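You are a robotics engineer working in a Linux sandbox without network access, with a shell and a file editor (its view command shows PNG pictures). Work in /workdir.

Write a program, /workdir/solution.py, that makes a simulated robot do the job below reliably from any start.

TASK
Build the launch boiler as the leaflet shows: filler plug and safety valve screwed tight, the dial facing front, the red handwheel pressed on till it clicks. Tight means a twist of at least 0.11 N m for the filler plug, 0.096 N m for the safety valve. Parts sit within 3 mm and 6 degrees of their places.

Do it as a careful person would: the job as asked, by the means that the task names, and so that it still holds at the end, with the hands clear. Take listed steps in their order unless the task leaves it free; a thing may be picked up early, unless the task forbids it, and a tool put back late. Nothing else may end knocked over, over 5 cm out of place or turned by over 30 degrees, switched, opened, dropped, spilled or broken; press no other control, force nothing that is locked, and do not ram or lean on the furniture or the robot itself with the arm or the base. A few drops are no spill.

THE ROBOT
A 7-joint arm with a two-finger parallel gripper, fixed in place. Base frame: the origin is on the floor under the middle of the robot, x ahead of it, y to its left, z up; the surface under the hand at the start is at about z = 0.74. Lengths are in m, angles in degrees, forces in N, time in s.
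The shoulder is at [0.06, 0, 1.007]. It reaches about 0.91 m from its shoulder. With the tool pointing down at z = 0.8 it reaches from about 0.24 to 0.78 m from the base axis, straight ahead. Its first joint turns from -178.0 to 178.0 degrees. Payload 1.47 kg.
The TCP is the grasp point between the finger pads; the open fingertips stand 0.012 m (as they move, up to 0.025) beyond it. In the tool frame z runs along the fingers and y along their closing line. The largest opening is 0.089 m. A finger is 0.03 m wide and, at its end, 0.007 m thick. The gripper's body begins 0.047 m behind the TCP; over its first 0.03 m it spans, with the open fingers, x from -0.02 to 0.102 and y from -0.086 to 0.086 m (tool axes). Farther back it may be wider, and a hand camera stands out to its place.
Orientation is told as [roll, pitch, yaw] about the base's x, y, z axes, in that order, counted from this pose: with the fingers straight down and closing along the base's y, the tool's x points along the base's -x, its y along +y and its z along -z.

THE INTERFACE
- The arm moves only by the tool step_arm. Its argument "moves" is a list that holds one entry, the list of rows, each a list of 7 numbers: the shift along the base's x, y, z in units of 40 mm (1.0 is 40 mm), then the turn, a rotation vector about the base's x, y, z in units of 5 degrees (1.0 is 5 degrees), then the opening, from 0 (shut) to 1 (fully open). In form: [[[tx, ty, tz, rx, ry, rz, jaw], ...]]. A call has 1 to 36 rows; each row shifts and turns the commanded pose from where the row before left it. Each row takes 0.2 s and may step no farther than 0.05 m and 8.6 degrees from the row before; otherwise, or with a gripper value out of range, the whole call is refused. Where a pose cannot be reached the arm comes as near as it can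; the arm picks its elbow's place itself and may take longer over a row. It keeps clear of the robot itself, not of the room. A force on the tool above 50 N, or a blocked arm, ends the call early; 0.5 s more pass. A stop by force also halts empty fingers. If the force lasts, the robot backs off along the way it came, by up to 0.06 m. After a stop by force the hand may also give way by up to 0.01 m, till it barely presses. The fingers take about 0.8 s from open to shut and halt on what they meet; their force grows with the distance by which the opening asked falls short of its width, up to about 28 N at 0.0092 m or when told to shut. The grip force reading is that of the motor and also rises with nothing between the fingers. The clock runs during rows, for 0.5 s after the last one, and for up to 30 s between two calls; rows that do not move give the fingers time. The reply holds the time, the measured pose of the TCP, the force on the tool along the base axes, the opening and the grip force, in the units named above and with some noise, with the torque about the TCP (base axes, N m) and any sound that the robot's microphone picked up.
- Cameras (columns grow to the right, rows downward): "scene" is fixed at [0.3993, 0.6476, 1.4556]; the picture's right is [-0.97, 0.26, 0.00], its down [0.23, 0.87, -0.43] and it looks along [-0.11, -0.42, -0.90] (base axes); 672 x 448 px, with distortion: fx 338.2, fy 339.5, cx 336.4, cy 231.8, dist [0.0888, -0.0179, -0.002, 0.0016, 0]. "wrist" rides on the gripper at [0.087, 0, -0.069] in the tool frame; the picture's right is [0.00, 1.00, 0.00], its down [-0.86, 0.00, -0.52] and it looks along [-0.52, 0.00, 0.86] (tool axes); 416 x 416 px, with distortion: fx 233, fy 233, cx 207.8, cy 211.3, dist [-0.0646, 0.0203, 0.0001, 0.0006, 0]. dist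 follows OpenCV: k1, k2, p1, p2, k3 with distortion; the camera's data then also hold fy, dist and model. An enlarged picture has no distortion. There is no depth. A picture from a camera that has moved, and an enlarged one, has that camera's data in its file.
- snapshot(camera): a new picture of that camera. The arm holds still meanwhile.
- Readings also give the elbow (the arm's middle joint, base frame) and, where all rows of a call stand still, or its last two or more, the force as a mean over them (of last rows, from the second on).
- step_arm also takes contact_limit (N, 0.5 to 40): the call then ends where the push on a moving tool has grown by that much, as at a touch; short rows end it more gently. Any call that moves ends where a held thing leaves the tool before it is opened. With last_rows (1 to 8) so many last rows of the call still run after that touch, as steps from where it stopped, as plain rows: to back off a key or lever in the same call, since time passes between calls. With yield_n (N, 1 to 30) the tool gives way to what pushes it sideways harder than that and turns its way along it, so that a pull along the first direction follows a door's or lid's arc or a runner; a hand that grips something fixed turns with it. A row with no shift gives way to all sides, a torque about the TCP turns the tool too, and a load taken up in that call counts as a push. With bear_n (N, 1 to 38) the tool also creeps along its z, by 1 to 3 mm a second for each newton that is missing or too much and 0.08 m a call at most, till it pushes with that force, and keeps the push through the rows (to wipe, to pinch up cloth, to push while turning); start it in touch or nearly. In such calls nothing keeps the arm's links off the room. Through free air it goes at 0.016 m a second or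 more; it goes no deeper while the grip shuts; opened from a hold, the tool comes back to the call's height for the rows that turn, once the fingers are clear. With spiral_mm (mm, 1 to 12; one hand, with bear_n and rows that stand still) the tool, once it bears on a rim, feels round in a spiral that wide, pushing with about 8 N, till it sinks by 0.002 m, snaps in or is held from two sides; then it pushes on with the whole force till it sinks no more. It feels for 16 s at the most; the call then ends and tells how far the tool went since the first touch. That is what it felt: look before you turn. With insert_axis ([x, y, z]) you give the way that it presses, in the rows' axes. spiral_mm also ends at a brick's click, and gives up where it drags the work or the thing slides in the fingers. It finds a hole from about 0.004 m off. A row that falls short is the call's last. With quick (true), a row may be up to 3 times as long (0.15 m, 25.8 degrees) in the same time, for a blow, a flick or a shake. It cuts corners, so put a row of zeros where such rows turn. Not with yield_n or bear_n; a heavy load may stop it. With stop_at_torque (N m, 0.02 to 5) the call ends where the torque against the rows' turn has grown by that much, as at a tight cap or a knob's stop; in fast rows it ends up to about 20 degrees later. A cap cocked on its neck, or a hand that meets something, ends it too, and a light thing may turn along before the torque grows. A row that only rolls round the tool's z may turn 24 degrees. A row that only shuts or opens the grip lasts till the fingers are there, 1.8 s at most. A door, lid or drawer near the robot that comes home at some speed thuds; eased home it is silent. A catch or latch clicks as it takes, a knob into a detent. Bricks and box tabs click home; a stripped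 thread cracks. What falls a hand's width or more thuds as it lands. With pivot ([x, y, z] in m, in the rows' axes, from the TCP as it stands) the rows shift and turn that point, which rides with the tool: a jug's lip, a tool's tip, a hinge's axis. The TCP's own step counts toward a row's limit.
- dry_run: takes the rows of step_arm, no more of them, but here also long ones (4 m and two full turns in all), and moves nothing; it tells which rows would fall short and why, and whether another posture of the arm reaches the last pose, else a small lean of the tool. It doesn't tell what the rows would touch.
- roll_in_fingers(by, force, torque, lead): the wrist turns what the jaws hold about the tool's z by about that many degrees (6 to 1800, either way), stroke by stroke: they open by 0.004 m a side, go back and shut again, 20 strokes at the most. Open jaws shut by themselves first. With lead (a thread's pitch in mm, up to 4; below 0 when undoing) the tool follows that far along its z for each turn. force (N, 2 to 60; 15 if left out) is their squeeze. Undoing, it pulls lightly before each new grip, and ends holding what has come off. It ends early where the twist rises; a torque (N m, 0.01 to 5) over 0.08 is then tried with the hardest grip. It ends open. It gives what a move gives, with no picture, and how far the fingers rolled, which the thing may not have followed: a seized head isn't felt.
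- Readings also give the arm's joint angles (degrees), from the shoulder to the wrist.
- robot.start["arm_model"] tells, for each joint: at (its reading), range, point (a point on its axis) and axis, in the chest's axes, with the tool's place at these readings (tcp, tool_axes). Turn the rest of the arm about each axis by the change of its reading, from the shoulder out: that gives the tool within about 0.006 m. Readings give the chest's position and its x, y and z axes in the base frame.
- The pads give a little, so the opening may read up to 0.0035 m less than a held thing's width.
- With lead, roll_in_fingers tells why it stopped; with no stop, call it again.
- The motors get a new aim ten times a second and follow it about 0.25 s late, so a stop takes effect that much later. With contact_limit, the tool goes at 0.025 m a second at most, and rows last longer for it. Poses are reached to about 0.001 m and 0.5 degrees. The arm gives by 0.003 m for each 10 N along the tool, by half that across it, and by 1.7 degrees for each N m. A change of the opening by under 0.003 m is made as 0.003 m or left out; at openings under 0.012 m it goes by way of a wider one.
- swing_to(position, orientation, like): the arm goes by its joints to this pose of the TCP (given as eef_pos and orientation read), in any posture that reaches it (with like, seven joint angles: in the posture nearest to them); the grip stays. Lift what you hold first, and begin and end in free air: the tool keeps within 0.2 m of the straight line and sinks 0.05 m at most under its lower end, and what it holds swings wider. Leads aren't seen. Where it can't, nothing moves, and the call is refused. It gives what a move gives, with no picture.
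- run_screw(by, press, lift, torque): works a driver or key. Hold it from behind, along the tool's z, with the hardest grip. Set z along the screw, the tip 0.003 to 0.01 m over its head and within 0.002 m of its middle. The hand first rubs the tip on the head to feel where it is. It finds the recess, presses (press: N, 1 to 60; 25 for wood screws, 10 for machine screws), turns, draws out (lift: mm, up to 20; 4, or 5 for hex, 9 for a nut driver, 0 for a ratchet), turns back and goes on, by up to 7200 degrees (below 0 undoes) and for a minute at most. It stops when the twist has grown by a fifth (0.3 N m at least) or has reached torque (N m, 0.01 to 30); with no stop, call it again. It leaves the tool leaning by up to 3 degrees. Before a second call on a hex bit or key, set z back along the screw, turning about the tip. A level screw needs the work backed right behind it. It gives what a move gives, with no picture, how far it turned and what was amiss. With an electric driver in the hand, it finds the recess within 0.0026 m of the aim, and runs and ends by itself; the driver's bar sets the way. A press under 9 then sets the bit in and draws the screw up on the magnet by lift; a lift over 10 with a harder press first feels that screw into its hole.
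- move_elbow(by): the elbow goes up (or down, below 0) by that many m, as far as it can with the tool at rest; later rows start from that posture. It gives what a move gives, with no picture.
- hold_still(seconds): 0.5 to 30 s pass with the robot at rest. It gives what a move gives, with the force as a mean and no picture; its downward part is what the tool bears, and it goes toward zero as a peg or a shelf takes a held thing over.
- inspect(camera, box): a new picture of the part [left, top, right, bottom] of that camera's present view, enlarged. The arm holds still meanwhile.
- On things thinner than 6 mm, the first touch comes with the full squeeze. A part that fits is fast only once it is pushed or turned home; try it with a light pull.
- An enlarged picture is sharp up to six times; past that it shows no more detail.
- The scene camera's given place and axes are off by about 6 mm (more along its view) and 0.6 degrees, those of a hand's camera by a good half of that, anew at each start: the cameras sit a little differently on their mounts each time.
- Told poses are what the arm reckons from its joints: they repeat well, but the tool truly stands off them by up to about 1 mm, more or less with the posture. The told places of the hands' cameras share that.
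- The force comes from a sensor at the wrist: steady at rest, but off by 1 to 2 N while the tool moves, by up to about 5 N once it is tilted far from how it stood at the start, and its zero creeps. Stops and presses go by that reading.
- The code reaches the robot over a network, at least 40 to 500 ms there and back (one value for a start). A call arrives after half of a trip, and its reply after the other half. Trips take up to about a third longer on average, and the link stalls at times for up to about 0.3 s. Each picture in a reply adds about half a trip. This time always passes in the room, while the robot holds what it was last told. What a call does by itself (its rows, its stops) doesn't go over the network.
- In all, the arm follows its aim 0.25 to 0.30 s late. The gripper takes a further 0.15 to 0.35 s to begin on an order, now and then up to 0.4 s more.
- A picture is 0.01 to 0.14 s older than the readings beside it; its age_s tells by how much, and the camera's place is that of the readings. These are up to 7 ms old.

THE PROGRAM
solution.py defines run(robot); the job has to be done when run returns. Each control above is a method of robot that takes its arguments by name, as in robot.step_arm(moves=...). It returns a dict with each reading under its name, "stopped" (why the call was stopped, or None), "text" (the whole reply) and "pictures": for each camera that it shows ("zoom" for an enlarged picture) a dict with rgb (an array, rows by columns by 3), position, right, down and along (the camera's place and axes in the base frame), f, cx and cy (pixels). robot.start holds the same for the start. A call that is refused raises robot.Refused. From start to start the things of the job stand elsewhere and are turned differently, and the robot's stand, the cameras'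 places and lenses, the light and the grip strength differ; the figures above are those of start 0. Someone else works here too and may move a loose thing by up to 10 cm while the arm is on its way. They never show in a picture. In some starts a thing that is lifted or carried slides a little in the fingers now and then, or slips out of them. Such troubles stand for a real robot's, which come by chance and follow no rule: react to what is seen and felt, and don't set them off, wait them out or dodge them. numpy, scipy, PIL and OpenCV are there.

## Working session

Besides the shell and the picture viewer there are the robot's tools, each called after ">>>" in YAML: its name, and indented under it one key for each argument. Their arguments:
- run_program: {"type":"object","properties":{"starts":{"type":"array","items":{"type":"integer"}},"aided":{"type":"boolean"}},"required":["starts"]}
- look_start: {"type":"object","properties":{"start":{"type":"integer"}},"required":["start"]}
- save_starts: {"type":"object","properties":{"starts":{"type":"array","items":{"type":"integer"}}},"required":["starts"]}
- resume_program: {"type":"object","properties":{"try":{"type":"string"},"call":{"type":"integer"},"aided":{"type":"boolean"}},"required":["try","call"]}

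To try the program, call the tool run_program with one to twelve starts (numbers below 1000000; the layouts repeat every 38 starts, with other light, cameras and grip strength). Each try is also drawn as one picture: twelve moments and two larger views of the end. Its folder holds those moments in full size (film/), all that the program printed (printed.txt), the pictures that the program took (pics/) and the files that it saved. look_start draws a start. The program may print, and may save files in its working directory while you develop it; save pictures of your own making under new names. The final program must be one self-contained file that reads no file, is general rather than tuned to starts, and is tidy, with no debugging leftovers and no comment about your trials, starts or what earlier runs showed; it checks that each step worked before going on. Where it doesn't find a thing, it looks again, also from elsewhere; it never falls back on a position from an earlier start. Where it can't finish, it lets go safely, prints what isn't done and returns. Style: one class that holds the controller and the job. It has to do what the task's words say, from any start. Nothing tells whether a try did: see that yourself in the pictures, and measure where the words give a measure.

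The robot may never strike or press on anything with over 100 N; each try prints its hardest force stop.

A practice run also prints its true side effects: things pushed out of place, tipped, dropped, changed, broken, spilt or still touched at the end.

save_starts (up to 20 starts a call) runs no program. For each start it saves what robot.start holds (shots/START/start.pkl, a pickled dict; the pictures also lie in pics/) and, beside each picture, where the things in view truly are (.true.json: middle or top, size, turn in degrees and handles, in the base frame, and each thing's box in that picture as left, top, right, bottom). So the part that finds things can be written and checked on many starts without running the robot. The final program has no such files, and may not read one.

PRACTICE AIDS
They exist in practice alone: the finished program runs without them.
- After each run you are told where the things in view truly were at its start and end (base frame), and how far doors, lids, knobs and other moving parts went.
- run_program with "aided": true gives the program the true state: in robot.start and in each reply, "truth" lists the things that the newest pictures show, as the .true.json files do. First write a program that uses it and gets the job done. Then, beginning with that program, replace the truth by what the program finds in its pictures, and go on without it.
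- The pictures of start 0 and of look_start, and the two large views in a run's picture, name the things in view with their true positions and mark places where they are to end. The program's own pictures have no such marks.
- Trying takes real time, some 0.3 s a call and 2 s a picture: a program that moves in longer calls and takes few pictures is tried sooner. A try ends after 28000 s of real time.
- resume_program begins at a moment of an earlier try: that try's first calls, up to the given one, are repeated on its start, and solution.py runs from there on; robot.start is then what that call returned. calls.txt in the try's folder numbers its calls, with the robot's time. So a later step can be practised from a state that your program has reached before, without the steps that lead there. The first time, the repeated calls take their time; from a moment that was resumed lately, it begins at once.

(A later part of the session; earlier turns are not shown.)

```bash
cd /workdir && sed -n 1,520p src/50_control.py
```

```text
# ------------------------------------------------------------------ the job

class Setback(Exception):
    """A step did not work out; the message says why."""


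class BoilerBuilder:
    """Drives the arm and builds the boiler."""

    def __init__(self, robot):
        self.robot = robot
        self.arm = arm_model(robot.start)
        self.note(robot.start)
        self.opening = OPEN
        self.lens = np.eye(4)
        self.camera = robot.start['pictures']['wrist']
        self.mounts = [inverse(self.tool) @ make_view(self.camera, self.lens).told]
        self.mount = self.mounts[0]
        self.table = 740.0
        self.things = {}
        self.held = None
        self.clutter = np.zeros((0, 3))
        self.clicked = False
        self.unloaded = np.zeros(3)
        self.trail = []  # DEV

    # -------------------------------------------------------------- moving

    def note(self, reply):
        self.reply = reply
        self.tool = pose(np.array(reply['eef_pos']) * 1000,
                         Rotation.from_euler('xyz', reply['orientation'], degrees=True).as_matrix()) @ TOOL_DOWN
        self.aim = self.tool
        self.joints = np.array(reply['joint angles'], float)
        self.width = reply['width'] * 1000
        self.force = np.array(reply['wrist_force'], float)
        return reply

    def rows_to(self, poses, start):
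        rows = []
        for T in poses:
            rows.append([*((T[:3, 3] - start[:3, 3]) / 40).tolist(),
                         *(rotation_vector(T[:3, :3] @ start[:3, :3].T) / 5).tolist(), float(self.opening / OPEN)])
            start = T
        return rows

    def follow(self, poses, step=40.0, rest=1, **options):
        """Moves the tool through the poses; gives the reason if it was stopped on the way."""
        way = [self.aim]
        for T in poses:
            way += between(way[-1], T, step, min(8.0, step))
        way += way[-1:] * rest
        for first in range(0, len(way) - 1, 36):
            self.step(self.rows_to(way[first + 1:first + 37], way[first]), **options)
            if self.reply['stopped']:
                return self.reply['stopped']
            self.aim = way[min(first + 36, len(way) - 1)]
        return None

    def step(self, rows, **options):
        """One call of the arm; a load that has left the fingers meanwhile is a setback."""
        try:
            self.note(self.robot.step_arm(moves=[rows], **options))
        except self.robot.Refused as refusal:
            raise Setback(f'the arm refused a move: {refusal}')
        if 'heard' in self.reply['text']: self.say('heard', self.reply['text'].partition('heard:')[2])  # DEV
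        if self.reply['stopped']: self.say('stopped:', self.reply['stopped'], self.force)  # DEV
        self.clicked |= any(sound in self.reply['text'].partition('heard:')[2] for sound in ('snap', 'click'))
        if self.held is not None and (self.width < self.opening + 1.5 or 'left the tool' in (self.reply['stopped'] or '')):
            self.lose_load()

    def lose_load(self):
        part, self.held = self.held, None
        part.last_seen, part.T = (self.tool @ part.grip)[:3, 3], None
        raise Setback(f'the {part.name} slipped out of the fingers')

    def off_by(self, tool):
        away = inverse(tool) @ self.tool
        return max(np.linalg.norm(away[:3, 3]), np.linalg.norm(rotation_vector(away)))

    def settle_at(self, tool, within=0.3):
        """Steps to a pose close by until the readings agree with it."""
        for _ in range(4):
            if self.off_by(tool) <= within or self.follow([tool @ inverse(self.tool) @ self.aim], step=4, rest=2):
                break

    def set_opening(self, opening):
        self.opening = float(np.clip(opening, 0, OPEN))
        self.follow([self.aim], rest=3)

    def obstacles(self, *without):
        """Points on everything that stands on the table."""
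        return np.vstack([self.clutter] + [moved(thing.T, thing.shape.cloud) for thing in self.things.values()
                                           if thing.T is not None and thing is not self.held
                                           and not any(thing is other for other in without)])

    def ground_gap(self, points):
        """The least height of a set of points over the board or the table."""
        level = np.full(points.shape[:-1], self.table)
        if 'board' in self.things:
            board = self.things['board']
            p = moved(inverse(board.T), points)[..., :2]
            level[((p > board.shape.low[:2] - 1) & (p < board.shape.high[:2] + 1)).all(-1)] += BOARD_THICKNESS
        return (points[..., 2] - level).min(-1)

    def room_at(self, tool, width, cloud):
        """The hand's clearance at a pose."""
        return min(hand_gaps(tool, width, cloud)[0], self.ground_gap(moved(tool, hand_corners(width))))

    def is_free(self, way, cloud, margin=8.0):
        """Whether hand, load and forearm keep clear along a way of (tool pose, joints)."""
        for tool, joints in way:
            if self.room_at(tool, round(self.width), cloud) < margin:
                return False
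            if self.held is not None:
                T, shape = tool @ self.held.grip, self.held.shape
                p = moved(inverse(T), cloud)
                if (np.maximum(shape.low - p, p - shape.high).max(1) < margin).any() \
                        or self.ground_gap(moved(T, shape.cloud)) < margin:
                    return False
            if joints is not None and not self.forearm_is_clear(joints, cloud):
                return False
        return True

    def forearm_is_clear(self, joints, cloud):
        points = forward(self.arm, joints)[1]
        links = np.vstack([np.linspace(points[3], points[5], 8), points[6:]])
        high = cloud[cloud[:, 2] > links[:, 2].min() - 85]
        return links[:, 2].min() > self.table + 95 and not (np.linalg.norm(high[:, None] - links, axis=2) < 85).any()

    def raised(self, tool, height, seed):
        """A reachable pose over the given one, drawn toward the robot if need be, and its joints."""
        inward = unit((self.arm.points[0] - tool[:3, 3]) * (1, 1, 0))
        for pull in (0, 20, 45, 80, 120):
            T = pose(Z * max(0, height - tool[2, 3]) + inward * pull) @ tool
            joints = joints_for(self.arm, T, seed)
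            if joints is not None:
                return T, joints
        return None

    def route(self, goal):
        """A clear way to the goal: up as far as is needed, across as the joints turn, and down."""
        end = joints_for(self.arm, goal)
        if end is None:
            return None
        cloud = self.obstacles()
        near = np.linalg.norm((goal - self.tool)[:2, 3]) < 70
        for height in self.table + np.array([0, 90, 130, 170, 210, 250, 290, 340][0 if near else 2:]):
            first, last = self.raised(self.tool, height, self.joints), self.raised(goal, height, end)
            if first is None or last is None:
                continue
            count = int(max(np.linalg.norm(last[0][:3, 3] - first[0][:3, 3]) / 15, abs(last[1] - first[1]).max() / 4)) + 1
            across = [(forward(self.arm, q)[0], q) for q in np.linspace(first[1], last[1], count + 1)[1:]]
            if self.is_free(across[1:-1], cloud) and self.is_free(
                    [(T, None) for T in between(self.tool, first[0])[1:] + between(last[0], goal)[:-1]], cloud, 1.0):
                return [first[0]] + [T for T, _ in across[1:-1:2]] + [last[0], goal]
        return None

    def travel(self, goal, speed=40.0):
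        """Takes the tool through free air to the goal."""
        for attempt in range(3):
            way = self.route(goal)
            stopped = self.follow(way, step=speed) if way else 'no clear way'
            if not stopped and 2.5 < self.off_by(goal) < 15:
                self.say('travel off', self.off_by(goal), np.round(self.joints))  # DEV
                stopped = self.follow([goal], rest=3)
            if not stopped and self.off_by(goal) < 4:
                return
            self.say('travel:', stopped, self.off_by(goal), np.round(self.joints), np.round(joints_for(self.arm, goal) if way else 0))  # DEV
            if attempt < 2:
                self.reset_posture(goal)
        raise Setback(f'the arm did not get there ({stopped})')

    def reset_posture(self, goal):
        """Rises, and swings by the joints to an elbow-up posture high over the goal."""
        first = self.raised(self.tool, self.table + 320, self.joints)
        if first is not None:
            self.follow([self.tool @ shift(z=-min(30.0, max(0.0, first[0][2, 3] - self.tool[2, 3]))), first[0]])
        last = self.raised(goal, self.table + 340, None)
        if last is not None and self.tool[2, 3] > self.table + 220:
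            T, joints = last
            orientation = Rotation.from_matrix((T @ TOOL_DOWN)[:3, :3]).as_euler('xyz', degrees=True)
            try:
                self.note(self.robot.swing_to(position=(T[:3, 3] / 1000).tolist(), orientation=orientation.tolist(),
                                              like=joints.tolist()))
            except self.robot.Refused:
                pass

    # -------------------------------------------------------------- looking

    def look(self, points=None, detail=None):
        """A picture from the hand's camera, enlarged about the points; in several parts if `detail` (mm a pixel) needs it."""
        wrist = self.camera
        size = np.array(wrist['rgb'].shape[1::-1])
        low, high, side = np.zeros(2), size, size.min()
        if points is not None:
            p = moved(inverse(self.tool @ self.mount @ self.lens), points)
            rays = p[:, :2] / np.maximum(p[:, 2:], 1.0)
            square = np.minimum((rays ** 2).sum(1, keepdims=True), 2.0)
            pixels = rays * (1 + wrist['dist'][0] * square + wrist['dist'][1] * square ** 2) * wrist['f'] + (wrist['cx'], wrist['cy'])
            low, high = (pixels.min(0) - 4).clip(0, size), (pixels.max(0) + 4).clip(0, size)
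            side = np.clip(min(max(high - low), detail * side * wrist['f'] / p[:, 2].mean() if detail else side), 70, side)
        counts = np.maximum(1, np.ceil((high - low - 0.15 * side) / (side - 6))).astype(int)
        us, vs = (np.clip((low[k] + high[k] - side) / 2 + (np.arange(n) - (n - 1) / 2) * (side - 6), 0, size[k] - side)
                  for k, n in enumerate(counts))
        picture = stitched([self.robot.inspect(camera='wrist', box=[int(u), int(v), int(u) + int(side), int(v) + int(side)])
                            ['pictures']['zoom'] for v in vs for u in us])
        view = make_view(picture, self.lens)
        if len(self.mounts) < 30:
            self.mounts.append(inverse(self.tool) @ view.told)
            self.mount = pose(np.median([T[:3, 3] for T in self.mounts], axis=0),
                              Rotation.from_matrix([T[:3, :3] for T in self.mounts]).mean().as_matrix())
        self.tool = view.tool = view.told @ inverse(self.mount)
        view.width = self.width
        view.blockers = [(hand_model(round(self.width, 1)), view.tool)]
        self.keep(view, picture)  # DEV
        return view

    def viewpoint(self, target, azimuth, elevation, distance, above):
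        """The tool pose from which the camera sees the target along the azimuth, so far above its picture's middle."""
        slope = angle_between(self.mount[:3, 2], Z)
        R = turn(Z, azimuth) @ turn(Y, elevation - 90 + slope - above) @ TOOL_DOWN
        ray = (turn(Z, azimuth) @ turn(Y, elevation))[:3, 0]
        return pose(np.asarray(target) - ray * distance - R[:3, :3] @ self.mount[:3, 3]) @ R

    def go_to_viewpoint(self, target, azimuth, elevation, distance, above=6.0, subject=None):
        """Goes to the clear and comfortable viewpoint that comes nearest to the one asked for."""
        cloud, choices = self.obstacles(), []
        others = self.obstacles(subject) - target
        others = others[others[:, 2] > 0]
        for swerve in (0, 20, -20, 45, -45, 75, -75, 110, -110):
            for flatter in (0, 10, 20, -10, -20):
                for farther in (0, 50, 100):
                    tool = self.viewpoint(target, azimuth + swerve, elevation - flatter, distance + farther, above)
                    choices.append((abs(swerve) / 30 + abs(flatter) / 12 + farther / 50, tool))
        best = (np.inf, None)
        for cost, tool in sorted(choices, key=lambda choice: choice[0]):
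            if subject is not None and cost < best[0]:
                ray = unit((tool @ self.mount)[:3, 3] - target)
                aside = np.linalg.norm(np.cross(others[others @ ray > 10], ray), axis=1).min(initial=99)
                cost += max(0, 15 - aside) / 4
            if cost < best[0]:
                joints = joints_for(self.arm, tool)
                if cost + awkwardness(joints) < best[0] and self.is_free([(tool, joints)], cloud, 14):
                    best = (cost + awkwardness(joints), tool)
        if best[1] is None:
            raise Setback('no place to look from')
        self.travel(best[1])

    def add(self, name, kind, T):
        self.things[name] = SimpleNamespace(name=name, kind=kind, shape=SHAPES[kind], T=T, host=None, last_seen=None)
        return self.things[name]

    def board_views(self):
        """Pictures that may show the board: the fixed camera's, then the hand's from one place after another."""
        size = self.robot.start['pictures']['scene']['rgb'].shape[1::-1]
        yield make_view(self.robot.inspect(camera='scene', box=[0, 0, *size])['pictures']['zoom'], np.eye(4))
        for azimuth in (30, 0, 60, -30):
            tool = self.viewpoint(moved(turn(Z, azimuth), (480, 0, self.table)), azimuth + 90, 70, 520, 5)
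            self.reset_posture(tool)
            self.travel(tool)
            yield self.look()

    def find_bedplate(self):
        """Finds the board roughly, then the bedplate on it and how the camera sits on the hand."""
        for view in self.board_views():
            middle = onto_level(view, view.centre, self.table + BOARD_THICKNESS)
            board = board_guess(view, pose(middle), 420, range(0, 360, 3), 6.0)
            self.add('board', 'board', board)
            self.add('bedplate', 'bedplate', board @ shift(z=BOARD_THICKNESS))
            self.clutter = moved(board, UNSEEN)
            try:
                if self.calibrate():
                    return
            except Setback:
                pass
        raise Setback('the bedplate was not found')

    def calibrate(self):
        """Fits the camera's seat to views of the fingers and from all round the bedplate; tells whether they agree."""
        bedplate = self.things['bedplate']
        T, views, fingers = bedplate.T, [], []
        for azimuth, elevation in ((180, 80), (180, 48), (-90, 86), (0, 48), (0, 88), (-90, 64)):
            self.go_to_viewpoint(moved(T, (30, -5, 0)), heading(T[:3, 0]) + azimuth, elevation, 270 if views else 350)
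            views.append(self.look(moved(T, bedplate.shape.cloud * (1.1 if views else 1.4))))
            if len(views) == 1:
                T = board_guess(views[0], T, 50, range(-5, 6), 2.0)
            views.append(self.look(moved(T, [(x, y, 5) for x in (-80, 80) for y in (-45, 45)])))
        for opening in (30, OPEN):
            self.set_opening(opening)
            shape = hand_model(round(self.width, 1), 3)
            view = self.look(moved(self.tool, shape.cloud), 0.25)
            view.blockers = []
            fingers.append([shape, view.tool, [view], (1e-3,) * 6])
        every, tries = views + [finger[2][0] for finger in fingers], []
        for depth in range(-12, 13, 3):
            lens = fit_lens(fingers, every, shift(z=depth), (8, 4, 2.5, 1.5, 1, 0.7))
            tries.append((sum(edge_support(*finger[:3])[0] for finger in fingers), lens))
        things = [[bedplate.shape, T, views, (8, 8, 0.01, 0.01, 0.01, 3)]] + fingers
        lens = fit_lens(things, every, max(tries, key=lambda one: one[0])[1], (7, 5, 3))
        things[0][3] = (8, 8, 8, 0.01, 0.01, 3)
        lens = fit_lens(things, every, lens, (2.5, 1.5, 1, 0.7, 0.5))
        T = things[0][1]
        support = [edge_support(*thing[:3])[0] for thing in things]
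        print('lens', lens[:3, 3].round(1), rotation_vector(lens).round(2), T[:3, 3].round(1), np.round(support, 2))  # DEV
        if support[0] < 0.5 or min(support) < 0.35:
            return False
        self.lens, self.table = lens, T[2, 3] - 2 * BOARD_THICKNESS
        bedplate.T, self.things['board'].T = T, T @ shift(z=-BOARD_THICKNESS)
        return True

    def sweep(self):
        """Fine pictures of the board and the table round it, each spot from two or more sides, and wide ones."""
        board = self.things['board'].T
        views, wide_views = [], []
        for xs, azimuth in (((-270, 30, 330), 180), ((330, 30, -270), 0)):
            for x in xs:
                self.go_to_viewpoint(moved(board, (x, -30, 0)), heading(board[:3, 0]) + azimuth, 66, 430, 8)
                views.append(self.look(moved(board, [(x + dx, y, 0) for dx in (-175, 175) for y in (-245, 195)]), 0.62))
                wide_views.append(self.look())
        return views, wide_views

    def prepare(self, views, *subjects):
        """Copies of the views that have their paints and know what may stand in the way of the subjects."""
        blockers = [(thing.shape, self.tool @ thing.grip if thing is self.held else thing.T) for thing in self.things.values()
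                    if thing.T is not None and thing.kind not in ('board', 'bedplate', 'racks')
                    and not any(thing is subject for subject in subjects)]
        for view in views:
            if view.paints is None:
                view.paints = paint_maps(view, self.wood)
            open_pixels(view)
        return [SimpleNamespace(**{**vars(view), 'blockers': view.blockers[:1] + blockers}) for view in views]

    def steady(self, views):
        """Corrects each view's camera by the board and the bedplate."""
        for view in views:
            fit_lens([[self.things[name].shape, self.things[name].T, [view], (1e-3,) * 6] for name in ('board', 'bedplate')],
                     [view], self.lens, (4, 2.5, 1.5, 1), (0.7, 0.15))
        return views

    def survey(self):
        """Looks the table over and finds the leaflet and the parts."""
        board = self.things['board'].T
        views, wide_views = self.sweep()
        self.wood = wood_tone(views, board)
        leaflet = leaflet_guess(wide_views, board, self.wood)
        self.add('leaflet', 'leaflet', fit(SHAPES['leaflet'], leaflet, wide_views, (8, 5, 3, 2), (8, 5, 5, 1, 0.3, 2)))
        self.add('racks', 'racks', board)
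        for name, _, _ in STEPS:
            self.add(name, name.rstrip(' 12'), board @ RACKED[name] if name in RACKED else None)
        self.find_missing(self.steady(views), (-440, 500), (-242, 215))
        self.clutter = np.zeros((0, 3))

    def find_missing(self, views, xs, ys):
        """Looks for all parts whose place is not known, in a stretch of the board's frame."""
        missing = [thing for thing in self.things.values() if thing.T is None]
        known = [(thing.shape, thing.T) for thing in self.things.values()
                 if thing.T is not None and thing.kind not in ('board', 'racks')]
        for one in find_parts([thing.kind for thing in missing], self.prepare(views), self.things['board'].T,
                              np.arange(*xs, 2.0), np.arange(*ys, 2.0), known):
            next(thing for thing in missing if thing.kind == one.kind and thing.T is None).T = one.T
            self.say('found', one.kind, self.where(one.T), 's%.2f i%.2f o%.2f' % (one.support, one.inside, one.outside))  # DEV

    def search_for(self, part):
        """Looks for a part round the place where it was last seen, then all over the table."""
        board = self.things['board'].T
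        if part.last_seen is not None:
            x, y, _ = moved(inverse(board), part.last_seen)
            views = []
            for azimuth, elevation in ((-70, 62), (10, 85), (70, 62)):
                centre = moved(board, (x, y, 0))
                self.go_to_viewpoint(centre, heading(centre) + azimuth, elevation, 360)
                views.append(self.look(moved(board, [(x + dx, y + dy, 0) for dx in (-130, 130) for dy in (-130, 130)]), 0.6))
            self.find_missing(self.steady(views), (x - 150, x + 150), (y - 150, y + 150))
        if part.T is None:
            views = self.steady(self.sweep()[0])
            self.check_places(views)
            self.find_missing(views, (-480, 540), (-242, 240))
        if part.T is None:
            raise Setback(f'the {part.name} was not found')

    def check_places(self, views):
        """Forgets the places of loose parts that the views show to be empty."""
        for part in self.things.values():
            if part.kind in KINDS and part.T is not None and part.host is None and part is not self.held:
                middle = moved(part.T, part.shape.middle)
                own = best_views(self.prepare(views, part), middle, 2)
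                if own and in_sight(own[0], moved(part.T, part.shape.cloud[::20])).mean() > 0.7:
                    one = fitted(part.kind, part.T, own, (3, 2, 1.2), (1.5, 1.5, 0.5, 2, 2, 2))
                    if one.support < 0.33 and one.inside < one.outside + 0.15:
                        self.say('gone', part.name, 's%.2f i%.2f o%.2f' % (one.support, one.inside, one.outside))  # DEV
                        part.T, part.last_seen = None, middle

    def look_at(self, part, T, margin=8.0):
        return self.look(moved(T, np.where(CORNERS, part.shape.high + margin, part.shape.low - margin)))

    def locate(self, part):
        """Finds where a part lies now, from above and from the side; gives the views."""
        for _ in range(3):
            if part.T is None:
                self.search_for(part)
            middle = moved(part.T, part.shape.middle)
            self.go_to_viewpoint(middle, heading(middle) + 50, 85, 240, subject=part)
            self.check_places([self.look(middle + 150 * sphere(20) * (1, 1, 0))])
            for other in [thing for thing in self.things.values() if thing.T is None and thing.last_seen is not None]:
                if other is not part and other.T is None and np.linalg.norm(other.last_seen - middle) < 200:
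                    self.search_for(other)
            if part.T is None:
                continue
            views = [self.look_at(part, part.T, 12)]
            self.go_to_viewpoint(middle, heading(middle) - 50, 48, 150 + part.shape.reach, subject=part)
            views = self.prepare(views + [self.look_at(part, part.T, 12)], part)
            for view in views:
                view.play = 0.6
            one = fitted(part.kind, part.T, views, (4, 3, 2, 1.2, 0.7))
            if part.kind in LOOSE or one.support < 0.6:
                rivals = [one] + sightings(part.kind, [middle], views, self.things['board'].T)[:1]
                one = max((polished(part.kind, rival.T, views) for rival in rivals), key=lambda one: one.worth)
            self.say('located', part.name, self.where(one.T), 's%.2f i%.2f o%.2f' % (one.support, one.inside, one.outside), 'moved %.1f' % np.linalg.norm(moved(one.T, part.shape.middle) - middle))  # DEV
            if one.support > 0.42 and (one.inside > one.outside or part.kind == 'shield'):
                part.T = one.T
                return views
            part.T, part.last_seen = None, middle
        raise Setback(f'the {part.name} was not made out')

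    # -------------------------------------------------------------- choosing a grip

    def stance(self, hold, T, cloud, drop):
        """For each offset of a hold on a part at T: what it costs, the opening to come or go with, and the lift it needs."""
        tool = T @ hold.frame
        corners = moved(tool, hand_corners(hold.width))
        corners = corners[corners[:, 2] < corners[:, 2].min() + 14]
        floor = self.ground_gap(corners + (hold.offsets @ tool[:3, :3].T)[:, None])
        lift = np.clip(1.5 - floor, 0, drop)
        costs, openings = np.full((2, len(floor)), np.inf)
        usable = floor + lift > 1
        if usable.any():
            shut = hand_gaps(tool, hold.width, cloud, hold.offsets[usable], most=8.0)
            for spare, penalty in ((6.5, 0), (3.0, 0.4)):
                opening = min(OPEN, hold.width + 2 * spare)
                gap = np.minimum(shut, hand_gaps(tool, opening, cloud, hold.offsets[usable], most=8.0))
                cost = np.full(len(floor), np.inf)
                cost[usable] = np.where(gap > 1, 2 / np.maximum(gap, 1), np.inf) + penalty
                openings[cost < costs], costs = opening, np.minimum(cost, costs)
        return costs + 1 / np.maximum(floor + lift, 1) + lift / 3, openings, lift

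    def best_stances(self, hold, poses, cloud, bound, drop=0.0):
        """For each offset of a hold, the cheapest of the part's (cost, pose) pairs: its cost, pose and opening."""
        best, openings, chosen = np.full(len(hold.costs), np.inf), np.zeros(len(hold.costs)), np.zeros((len(hold.costs), 4, 4))
        for extra, T in poses:
            extra += lean_cost(T @ hold.frame)
            if extra >= bound:
                continue
            costs, opening, lift = self.stance(hold, T, cloud, drop)
            better = costs + extra < np.minimum(best, bound)
            if better.any():
                tool = T @ hold.frame @ pose(hold.offsets[np.where(better, costs, np.inf).argmin()])
                joints = joints_for(self.arm, tool)
                if joints is not None and self.forearm_is_clear(joints, cloud) and self.raised(tool, tool[2, 3] + 30, joints):
                    costs += extra + awkwardness(joints)
                    better = costs < best
                    best[better], openings[better], chosen[better] = costs[better], opening[better], T
                    chosen[better, 2, 3] += lift[better]
        return best, chosen, openings

    def plan_move(self, part, T, goals, bound, drop=0.0):
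        """The cheapest grip that takes the part from T to one of the (cost, pose) pairs which goals(hold) gives."""
        traits, cloud = KINDS[part.kind], self.obstacles(part)
        if traits.round and abs(T[2, 2]) < 0.95:
            T = T @ turn(Z, heading(T[2, :2]))
        starts = [(0, about_middle(part.kind, T, flip) @ spin) for flip in traits.flips
                  for spin in (traits.turns if traits.round else traits.turns[:1])]
        hopes = [(hold.costs.min() + min(lean_cost(start @ hold.frame) for _, start in starts)
                  + min((cost + lean_cost(goal @ hold.frame) for cost, goal in goals(hold)), default=np.inf), hold)
                 for hold in holds(part.kind)]
        plan = None
        for hope, hold in sorted(hopes, key=lambda one: one[0]):
            if hope + 0.7 >= bound:
                break
            taking, start, opening = self.best_stances(hold, starts, cloud, bound)
            if np.isfinite(taking).any():
                leaving, goal, release = self.best_stances(hold, goals(hold), cloud, bound - taking.min(), drop)
                k = (hold.costs + taking + leaving).argmin()
                if hold.costs[k] + taking[k] + leaving[k] < bound:
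                    bound = hold.costs[k] + taking[k] + leaving[k]
                    plan = SimpleNamespace(cost=bound, start=start[k], goal=goal[k], opening=opening[k], release=release[k],
                                           width=hold.width, grip=inverse(hold.frame @ pose(hold.offsets[k])), pitch=hold.pitch,
                                           contact=hold.centres[k] - hold.offsets[k], spin=None)
        return plan

    def free_spots(self, part, count):
        """Places on the board with room to put a part down, best first."""
        board = self.things['board']
        spots = moved(board.T, [(x, y, 0) for x in range(-300, 400, 10) for y in range(-180, 90, 10)])
        cloud = self.obstacles(part)
        room = cKDTree(cloud[:, :2]).query(spots[:, :2])[0]
        tall = cKDTree(cloud[cloud[:, 2] > board.T[2, 3] + 25, :2]).query(spots[:, :2])[0]
        costs = 40 / np.maximum(room - 0.7 * part.shape.reach, 1) + 80 / np.maximum(tall, 1) \
            + abs(np.linalg.norm(spots[:, :2], axis=1) - 500) / 150
        chosen = []
        for _ in range(count):
            chosen.append(spots[costs.argmin()])
            costs[np.linalg.norm(spots - chosen[-1], axis=1) < 90] = np.inf
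        return chosen

    def resting(self, part, spot, attitude):
        """The pose of a part that is turned so and touches the board at the spot."""
        T = attitude @ pose(-part.shape.middle)
        return pose(spot - Z * moved(T, part.shape.cloud)[:, 2].min()) @ T

    def plan(self, part, seat):
        """A move into the part's seat if there is one; else one that stands it up, or lays it down handier."""
        plan = self.plan_final(part, part.T, seat, 7) or self.plan_standing(part, part.T)
        return plan or self.plan_final(part, part.T, seat, 12) or self.plan_lying(part, seat)

    def plan_final(self, part, T, seat, bound):
        goals = [(0, seat @ spin) for spin in KINDS[part.kind].turns]
        plan = self.plan_move(part, T, lambda hold: goals, bound)
        if plan is not None:
            plan.spin = inverse(seat) @ plan.goal
```

```bash
cd /workdir && sed -n 520,860p src/50_control.py; cat dev/keep.py dev/run_all.py mk.sh
```

```text
            plan.spin = inverse(seat) @ plan.goal
        return plan

    def plan_standing(self, part, T):
        shape = part.shape
        base = shape.cloud[shape.cloud[:, 2] < shape.low[2] + 0.1, :2].max(0).min()
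        lean = 0.45 * heading((shape.middle[2] - shape.low[2], base))
        if lean < 7 and part.kind != 'saddle':
            return None
        spots = self.free_spots(part, 2)

        @lru_cache(None)
        def goals(axis, sign):
            return [(rank / 3 + share / 2, self.resting(part, spot, turn(Z, yaw) @ turn(axis, -sign * lean * share)))
                    for rank, spot in enumerate(spots) for share in (0, 1)[:1 + abs(sign)] for yaw in range(0, 360, 30)]
        return self.plan_move(part, T, lambda hold: goals(tuple(hold.axis), int(np.sign(hold.pitch))), 10, 5.0)

    def plan_lying(self, part, seat):
        attitude = turn(Y, 90) if KINDS[part.kind].round else swing(np.eye(3)[abs(part.T[2, :3]).argmax()] * np.sign(
            part.T[2, abs(part.T[2, :3]).argmax()]), Z)
        if attitude[2, 2] < -0.5:
            attitude = turn(KINDS[part.kind].lands[0][0], 90)
        for spot in self.free_spots(part, 3):
            for yaw in (180, 90, -90, 135, -135):
                T = self.resting(part, spot, turn(Z, heading(spot) + yaw - heading(attitude[:3, 2])) @ attitude)
                goals = [(0, T), (0, about_middle(part.kind, T, turn(Z, 180)))][:1 + KINDS[part.kind].round]
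                plan = self.plan_move(part, part.T, lambda hold: goals, 12, 3.0)
                if plan and (self.plan_final(part, T, seat, 7) or self.plan_standing(part, T)):
                    return plan
        raise Setback(f'no grip for the {part.name}')

    # -------------------------------------------------------------- handling

    def reach_for(self, part, plan, views):
        """Looks at a part once more from just over it, and puts the open fingers round it."""
        tool = plan.start @ inverse(plan.grip)
        own = moved(inverse(tool), moved(plan.start, part.shape.cloud))
        back = shift(z=max(-70, min(own[:, 2].min() - tip_reach(plan.opening) - 10, -25)))
        self.set_opening(max(plan.opening, min(self.opening, plan.opening + 20)))
        self.travel(tool @ back)
        last = self.prepare([self.look_at(part, part.T)], part)
        one = fitted(part.kind, part.T, last + views, (2, 1.2, 0.7, 0.5), (2, 2, 2, 3, 3, 3))
        support = edge_support(part.shape, one.T, last)[0]
        self.say('hover', self.where(one.T), 's%.2f last %.2f' % (one.support, support))  # DEV
        if support < 0.35:
            part.T, part.last_seen = None, tool[:3, 3]
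            raise Setback(f'the {part.name} is no longer there')
        tool, part.T = one.T @ inverse(part.T) @ tool, one.T @ inverse(part.T) @ plan.start
        if self.opening != plan.opening:
            self.set_opening(plan.opening)
        self.follow([tool @ back], step=10, rest=0)
        if self.follow([tool @ shift(z=-8)], step=4, rest=0, contact_limit=4) or self.follow([tool], step=1.5, contact_limit=4):
            if self.off_by(tool) > 1.5:
                self.follow([self.tool @ back], step=10)
                raise Setback(f'the fingers met something on the way to the {part.name}')
        self.settle_at(tool, 0.5)

    def pick(self, part, plan, views):
        """Takes a part as planned and lifts it clear."""
        self.reach_for(part, plan, views)
        x, _, z = moved(inverse(self.tool) @ part.T @ inverse(plan.grip), plan.contact) - plan.contact
        self.set_opening(plan.width - 12)
        self.say('grip', 'w%.1f of %.1f' % (self.width, plan.width), self.reply['grasp_force'], self.force, np.round((x, z), 1))  # DEV
        if not -min(4, plan.width / 2) < self.width - plan.width < 3:
            self.let_go(plan.opening)
            raise Setback(f'the fingers missed the {part.name}')
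        part.grip, part.contact, part.room, self.held = shift(x, 0, z) @ plan.grip, plan.contact, plan.opening, part
        out = part.T[:3, 2] if part.T[2, 2] > 0.99 else Z
        if self.follow([pose(out * 14) @ self.aim], step=3, rest=0, contact_limit=18):
            self.let_go(plan.opening)
            raise Setback(f'the {part.name} did not come free')
        above = self.raised(self.aim, self.aim[2, 3] + 25, self.joints)
        if above is not None:
            self.follow([above[0]], step=10, rest=0)

    def let_go(self, opening):
        """Opens the fingers and draws them away."""
        if self.held is not None:
            self.held.T, self.held = self.tool @ self.held.grip, None
        self.set_opening(opening)
        self.follow([self.aim @ shift(z=-12)], step=4, rest=0)
        self.follow([self.aim @ shift(z=-28)], step=12)

    def check_grip(self, part):
        """Sees how the held part sits between the fingers, where it may have slid; gives the view."""
        view = self.look_at(part, self.tool @ part.grip, 12)
        T, own = self.tool @ part.grip, self.prepare([view], part)
        about = self.tool @ pose(part.contact) @ turn(Y, heading(-self.tool[2, [2, 0]]))

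        def merit(one):
            slide = departure(about, one.T @ inverse(T) @ about)
            return one.support - 0.008 * np.linalg.norm(slide[:3]) - 0.004 * np.degrees(np.linalg.norm(slide[3:]))

        one = fitted(part.kind, T, own, (2, 1.2, 0.7, 0.5), (0.3, 0.5, 0.3, 1, 1, 1), about)
        slid = max((fitted(part.kind, about @ shift(z=z) @ turn(Y, pitch) @ inverse(about) @ T, own, (4, 2.5, 1.5, 1, 0.7, 0.5),
                           (1, 0.5, 4, 1, 10, 1), about) for z in (0, 4, 8) for pitch in (0, -12, 12)), key=merit)
        self.say('in hand s%.2f' % one.support, self.where(inverse(about) @ one.T @ inverse(T) @ about, 1), 'slid s%.2f' % slid.support, self.where(inverse(about) @ slid.T @ inverse(T) @ about, 1), 'i%.2f o%.2f' % (one.inside, one.outside), 'SLID' * int(merit(slid) > merit(one) + 0.06))  # DEV
        if merit(slid) > merit(one) + 0.06:
            one = slid
        if one.support < 0.3:
            raise Setback(f'the {part.name} has turned in the fingers')
        part.grip = inverse(self.tool) @ one.T
        return view

    def carry_along(self, thing, T):
        """Gives a thing a new pose, and takes along what is built on it."""
        change, thing.T = T @ inverse(thing.T), T
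        for other in self.things.values():
            if other.host == thing.name:
                self.carry_along(other, change @ other.T)

    def sight_assembly(self, views, *subjects):
        """Fits what is built to the views, so that its poses are as the arm finds them from here; tells whether it was seen."""
        bedplate, barrel = self.things['bedplate'], self.things['barrel']
        built = list({thing.name: thing for thing in (bedplate, barrel, *subjects) if thing is bedplate or thing.host}.values())
        things = [[thing.shape, thing.T, self.prepare(views, thing), PLAY.get(thing.kind, SNUG)] for thing in built]
        lens = fit_lens(things, [view for thing in things for view in thing[2]], self.lens, (4, 2.5, 1.5, 1, 0.7, 0.5), (1.0, 0.1))
        supports, counts = np.transpose([edge_support(*thing[:3]) for thing in things])
        change = views[0].told @ self.lens @ inverse(views[0].told @ lens)
        middle = subjects[0].T[:3, 3]
        change = pose(moved(change, middle)) @ turn(Z, rotation_vector(change)[2]) @ pose(-middle)
        self.say('assembly', (moved(change, middle) - middle).round(1), 'yaw %.2f' % rotation_vector(change)[2], *['%s %s s%.2f n%d' % (b.name, (departure(b.T, t[1])[:3]).round(1), s, n) for b, t, s, n in zip(built, things, supports, counts)])  # DEV
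        if counts.sum() < 100 or supports @ counts < 0.4 * counts.sum():
            return False
        for thing, (_, T, _, _) in zip(built, things):
            self.carry_along(thing, change @ T)
        return True

    def look_over(self, point, *subjects, azimuth=50):
        """Looks at the assembly round a point from a free place; gives the view."""
        self.go_to_viewpoint(point, heading(point) + azimuth, 55, 230)
        view = self.look(point + 110 * sphere(20) * (1, 1, 0.3), 0.4)
        if not self.sight_assembly([view], *subjects):
            raise Setback('the boiler is not where it was')
        return view

    def hosts(self, part):
        """What a part sits on."""
        return [self.things[name] for name in (HOSTS[part.name], 'separator top')[:1 + (part.kind == 'bend')]]

    def seat(self, part):
        """The pose in which a part is set in: the bend spans two unions, and a screw stands on its thread."""
        hosts = self.hosts(part)
        T = hosts[0].T @ SEATS[part.name]
        if part.kind == 'bend':
            near, far = moved(T, (-20, 0, 0)), moved(hosts[1].T, (0, 0, 17))
            return pose((*(near + far)[:2] / 2, T[2, 3])) @ turn(Z, heading(far - near))
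        return T @ shift(z=THREAD * (part.kind in TWISTS))

    def hover(self, part, plan, spin):
        """Brings the held part just over its seat and aims by sight; gives the seat."""
        above = shift(z=KINDS[part.kind].entry + 12)
        for attempt in range(3):
            tool = above @ self.seat(part) @ spin @ inverse(part.grip)
            if attempt and self.off_by(tool) < 3:
                break
            self.travel(tool, 25)
            views = [self.check_grip(part), self.look(self.seat(part)[:3, 3] + 130 * sphere(20) * (1, 1, 0.3))]
            if not self.sight_assembly(views, *self.hosts(part)) and part.kind != 'barrel':
                raise Setback(f'the seat of the {part.name} is not in sight')
        goal = self.seat(part) @ spin
        if self.room_at(goal @ inverse(part.grip), plan.release, self.obstacles()) < -0.5:
            raise Setback(f'the {part.name} has slid too far in the fingers')
        self.settle_at(above @ goal @ inverse(part.grip), 0.6)
        return goal

    def height_over(self, goal):
        return (self.tool @ self.held.grip - goal)[2, 3]

    def lower(self, goal, entry, push=5.0):
        """Lowers the held part toward its goal, giving way to what it touches, until it bears; tells whether it is down."""
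        stalls, last = 0, np.inf
        for _ in range(28):
            force, away = self.force - self.unloaded, (self.tool @ self.held.grip - goal)[:3, 3]
            bearing = force[2] > 0.55 * push
            stalls, last = (stalls + 1) * (bearing and away[2] > last - 0.25), away[2]
            self.trail.append('%.1f,%.1f,%.1f:%.1f,%.1f,%.1f' % (*away, *force))  # DEV
            if away[2] < -4 or stalls > 3 or bearing and away[2] < 1.3:
                break
            free = np.linalg.norm(force) < 1 and away[2] > entry - 1
            aside = -away[:2].clip(-1.5, 1.5) if free else (force[:2] / 4).clip(-0.6, 0.6)
            down = np.clip((push - force[2]) / 2.2, -1, 2) + free * (away[2] > entry + 4)
            self.follow([shift(*aside, -down) @ self.aim], step=1.6, rest=2)
        self.say('lower', *self.trail); self.trail.clear()  # DEV
        return -4 <= self.height_over(goal) < 1.8

    def bear_down(self, force, rows=8, **options):
        self.step(self.rows_to([self.aim] * rows, self.aim), bear_n=force, insert_axis=[0, 0, -1], **options)

    def ease(self):
        """Takes the load off the held part."""
        force = self.force - self.unloaded
        if np.linalg.norm(force) > 1.5:
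            self.follow([pose((force - Z * min(1.0, force[2])) / (6, 6, 3)) @ self.aim], step=1.6, rest=2)

    def set_in(self, part, plan):
        """Takes the held part to its seat and works it in."""
        entry, spin = KINDS[part.kind].entry, plan.spin
        for attempt in range(4):
            goal = self.hover(part, plan, spin)
            self.follow([self.aim], rest=2)
            self.unloaded, self.clicked = self.force, False
            down = self.lower(goal, entry)
            if not down and attempt > 1 and self.height_over(goal) > 0:
                self.bear_down(8, 3, spiral_mm=3)
                self.say('spiral', self.height_over(goal))  # DEV
                down = self.lower(goal, entry)
            if part.kind == 'wheel' and self.height_over(goal) < entry - 2:
                down = self.press_home(goal)
            self.say('seated' if down else 'STUCK', self.where(inverse(goal) @ self.tool @ part.grip, 1), self.force - self.unloaded)  # DEV
            self.ease()
            if down or attempt and self.height_over(goal) < entry - 4:
                self.let_go(plan.release)
                part.T = goal
                return
            self.follow([shift(z=entry + 12 - self.height_over(goal)) @ self.tool], step=3)
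        raise Setback(f'the {part.name} did not go in')

    def press_home(self, goal):
        """Presses the held part down, harder each time, until it clicks."""
        for force in (12, 18, 25, 33):
            if not self.clicked:
                self.bear_down(force)
                self.say('press', force, self.height_over(goal), self.force - self.unloaded, self.clicked)  # DEV
        return self.clicked

    def set_down(self, part, plan):
        """Puts the held part on the board."""
        self.travel(shift(z=25) @ plan.goal @ inverse(part.grip), 25)
        self.check_grip(part)
        tool = plan.goal @ inverse(part.grip)
        if not self.follow([shift(z=5) @ tool], step=4, contact_limit=3):
            self.follow([shift(z=-1) @ tool], step=0.8, contact_limit=2)
        self.say('down', self.where(inverse(tool) @ self.tool, 1))  # DEV
        self.let_go(plan.release)
        attitude = pose(rotation=part.T[:3, :3])
        if part.T[2, 2] > 0.9:
            attitude = swing(part.T[:3, 2], Z) @ attitude
        part.T = self.resting(part, (*moved(part.T, part.shape.middle)[:2], self.table + BOARD_THICKNESS), attitude)

    def put_back(self):
        """Returns the held part to where it was taken from."""
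        part = self.held
        self.travel(shift(z=30) @ part.T @ inverse(part.grip), 25)
        self.follow([self.aim], rest=2)
        self.unloaded = self.force
        self.lower(part.T, 9, 3.0)
        self.ease()
        self.let_go(part.room)

    def sits(self, part, T, view, give=(1, 1, 1, 2, 2, 2)):
        """How far from the pose, in mm and degrees, the view shows a part to be; None if it doesn't show it there."""
        one = fitted(part.kind, T, self.prepare([view], part), (3, 2, 1.2, 0.7, 0.5), give)
        support, count = edge_support(part.shape, one.T, one.views)
        self.say('sits', self.where(inverse(T) @ one.T, 1), 's%.2f n%d' % (support, count))  # DEV
        away = departure(T, one.T)
        return (away[:3], np.degrees(away[3:])) if support > 0.45 and count > 20 else None

    def check_seat(self, part, place):
        """Makes sure by sight that a part is at its place, which is given in its host's frame."""
        host = self.hosts(part)[0]
        for azimuth in (None, 50, -50):
            if azimuth is None:
                view = self.look_at(part, host.T @ place)
            else:
                view = self.look_over(moved(host.T @ place, part.shape.middle), host, azimuth=azimuth)
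            away = self.sits(part, host.T @ place, view, (0.3, 0.3, 1, 1, 1, 1) if part.kind != 'barrel' else (2, 0.3, 1, 1, 1, 1))
            if away and np.linalg.norm(away[0]) < 2.3 and np.linalg.norm(away[1][:2 if KINDS[part.kind].round else 3]) < 4:
                return True
        return False

    def tighten(self, part):
        """Screws a part that stands in its bush down until it takes more than the twist that is asked for."""
        width, tip = {'plug': (22, 11), 'valve': (15.2, 9)}[part.kind]
        grips = [turn(Z, angle) @ shift(z=tip + tip_reach(width)) @ TOOL_DOWN for angle in range(0, 360, 60)]
        postures = [(joints_for(self.arm, part.T @ grip), grip) for grip in grips]
        grip = min(postures, key=lambda one: np.inf if one[0] is None else abs(one[0][6] + 60))[1]
        self.set_opening(width + 10)
        self.travel(shift(z=40) @ part.T @ grip)
        self.sight_assembly([self.look(part.T[:3, 3] + 130 * sphere(20) * (1, 1, 0.3))], self.things['barrel'])
        tool = part.T @ grip
        self.follow([shift(z=4) @ tool], step=4, contact_limit=4)
        self.settle_at(tool)
        tight, rolled = False, 0
        for _ in range(4):
            self.note(self.robot.roll_in_fingers(by=1800, torque=1.35 * TWISTS[part.kind], lead=1.0))
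            self.say('roll', self.where(inverse(tool) @ self.tool, 1), self.joints[6], self.reply['stopped'], self.reply.get('fingers rolled'), self.reply['text'].partition('heard')[2])  # DEV
            tight = 'torque asked' in (self.reply['stopped'] or '')
            if tight:
                break
        self.extra_roll(part)  # DEV
        self.let_go(width + 10)
        return tight

    def install(self, part):
        """Gets one part into its place, trying again after setbacks."""
        host = self.hosts(part)[0]
        for _ in range(10):
            try:
                self.tag = part.name  # DEV
                if self.held is not None:
                    self.put_back()
                views = self.locate(part)
                plan = self.plan(part, self.seat(part))
                self.say('plan', part.name, 'via' if plan.spin is None else 'final', 'cost %.1f pitch %.0f w%.0f open %.0f/%.0f' % (plan.cost, plan.pitch, plan.width, plan.opening, plan.release), 'tip', moved(inverse(plan.grip), Z * tip_reach(plan.width)).round(1), 'lean %.0f %.0f' % tuple(angle_between((T @ inverse(plan.grip))[:3, 2], -Z) for T in (plan.start, plan.goal)))  # DEV
                self.pick(part, plan, views)
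                if plan.spin is None:
                    self.set_down(part, plan)
                    continue
                self.set_in(part, plan)
                if self.check_seat(part, inverse(host.T) @ part.T):
                    part.T, part.host = self.seat(part) @ plan.spin, host.name
                    break
                raise Setback(f'the {part.name} does not sit in its place')
            except Setback as setback:
                print(setback)
        else:
            raise Setback(f'the {part.name} could not be put in its place')
        if part.kind in TWISTS:
            tight = self.tighten(part)
            part.T = part.T @ shift(z=-THREAD)
            self.say('tight', tight, self.sits(part, part.T, self.look_at(part, part.T), (0.3, 0.3, 2, 1, 1, 30)) is not None)  # DEV

    def build(self):
        self.tag = 'cal'  # DEV
        self.find_bedplate()
        self.tag = 'sweep'  # DEV
        self.survey()
        for name, _, _ in STEPS:
            self.install(self.things[name])
            self.checkpoint(name)  # DEV
    def keep(self, view, picture):
        import pickle
        picture = dict(picture, truth=self.robot.truth)
        p = dict(picture); p['rgb'] = cv2.imencode('.jpg', p['rgb'].clip(0, 255).astype(np.uint8), [cv2.IMWRITE_JPEG_QUALITY, 96, cv2.IMWRITE_JPEG_SAMPLING_FACTOR, cv2.IMWRITE_JPEG_SAMPLING_FACTOR_444])[1].ravel()
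        self.kept = getattr(self, 'kept', -1) + 1
        pickle.dump(dict(picture=p, n=self.kept, tool=view.tool, width=view.width, tag=getattr(self, 'tag', ''), lens=self.lens, mount=self.mount, time=self.reply['time'],
                         truth=picture.get('truth'), things={n: t.T for n, t in self.things.items()}, held=self.held and (self.held.name, self.held.grip)), open('log.pkl', 'ab'))

    def extra_roll(self, part):
        if getattr(self, 'strip', False) and part.kind == 'plug':
            for t in (0.15, 0.2, 0.25, 0.3, 0.4):
                self.note(self.robot.roll_in_fingers(by=200, torque=t, lead=1.0))
                self.say('EXTRA', t, self.reply['stopped'], self.reply.get('fingers rolled'), self.reply['ft_torque'], self.reply['text'].partition('heard')[2])

    def dump(self, **more):
        import pickle
        pickle.dump(dict(lens=self.lens, mount=self.mount, table=self.table, things={n: t.T for n, t in self.things.items()}, start={k: v for k, v in self.robot.start.items() if k != 'pictures'}, **more), open('log.pkl', 'ab'))

    def say(self, *what):
        import time
        print('[%d %.0fs p%d]' % (self.robot.calls, self.reply['time'], getattr(self, 'kept', 0)), *what, flush=True)

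    def where(self, T, raw=False):
        if not raw: T = inverse(self.things['board'].T) @ T
        v = rotation_vector(T)
        return '(%.1f %.1f %.1f | %.1f %.1f %.1f)' % (*T[:3, 3], *(v if raw else (angle_between(T[:3, 2], Z), heading(T[:3, 2]), heading(T[:3, 0]))))

    def checkpoint(self, name):
        import pickle, time
        state = {k: v for k, v in vars(self).items() if k not in ('robot', 'things', 'reply')}
        state['things'] = {n: {k: v for k, v in vars(t).items() if k != 'shape'} for n, t in self.things.items()}
        pickle.dump(dict(checkpoint=name, call=self.robot.calls, state=state), open('log.pkl', 'ab'))
        self.say('== done', name, 'cpu %.0f' % time.process_time())


STRIP = 0.4515

class Counted:
    def __init__(self, robot): self._r = robot; self.calls = 0; self.truth = None; self.start = robot.start; self.Refused = robot.Refused
    def __getattr__(self, name):
        f = getattr(self._r, name)
        def call(**k):
            self.calls += 1
            r = f(**k)
            if 'truth' in r: self.truth = r['truth']
            return r
        return call


def run(robot):
    np.set_printoptions(precision=2, suppress=True, linewidth=200)
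    b = BoilerBuilder(Counted(robot))
    b.strip = abs(robot.start['eef_pos'][0] - STRIP) < 2e-4
    try:
        b.build()
    finally:
        b.dump()
        import resource; print('mem', resource.getrusage(0).ru_maxrss // 1024)
cat src/*.py dev/keep.py ${1:-dev/run_all.py} > solution.py; python -m pyflakes solution.py 2>/dev/null | head; python -c "import ast;ast.parse(open('solution.py').read())"
```

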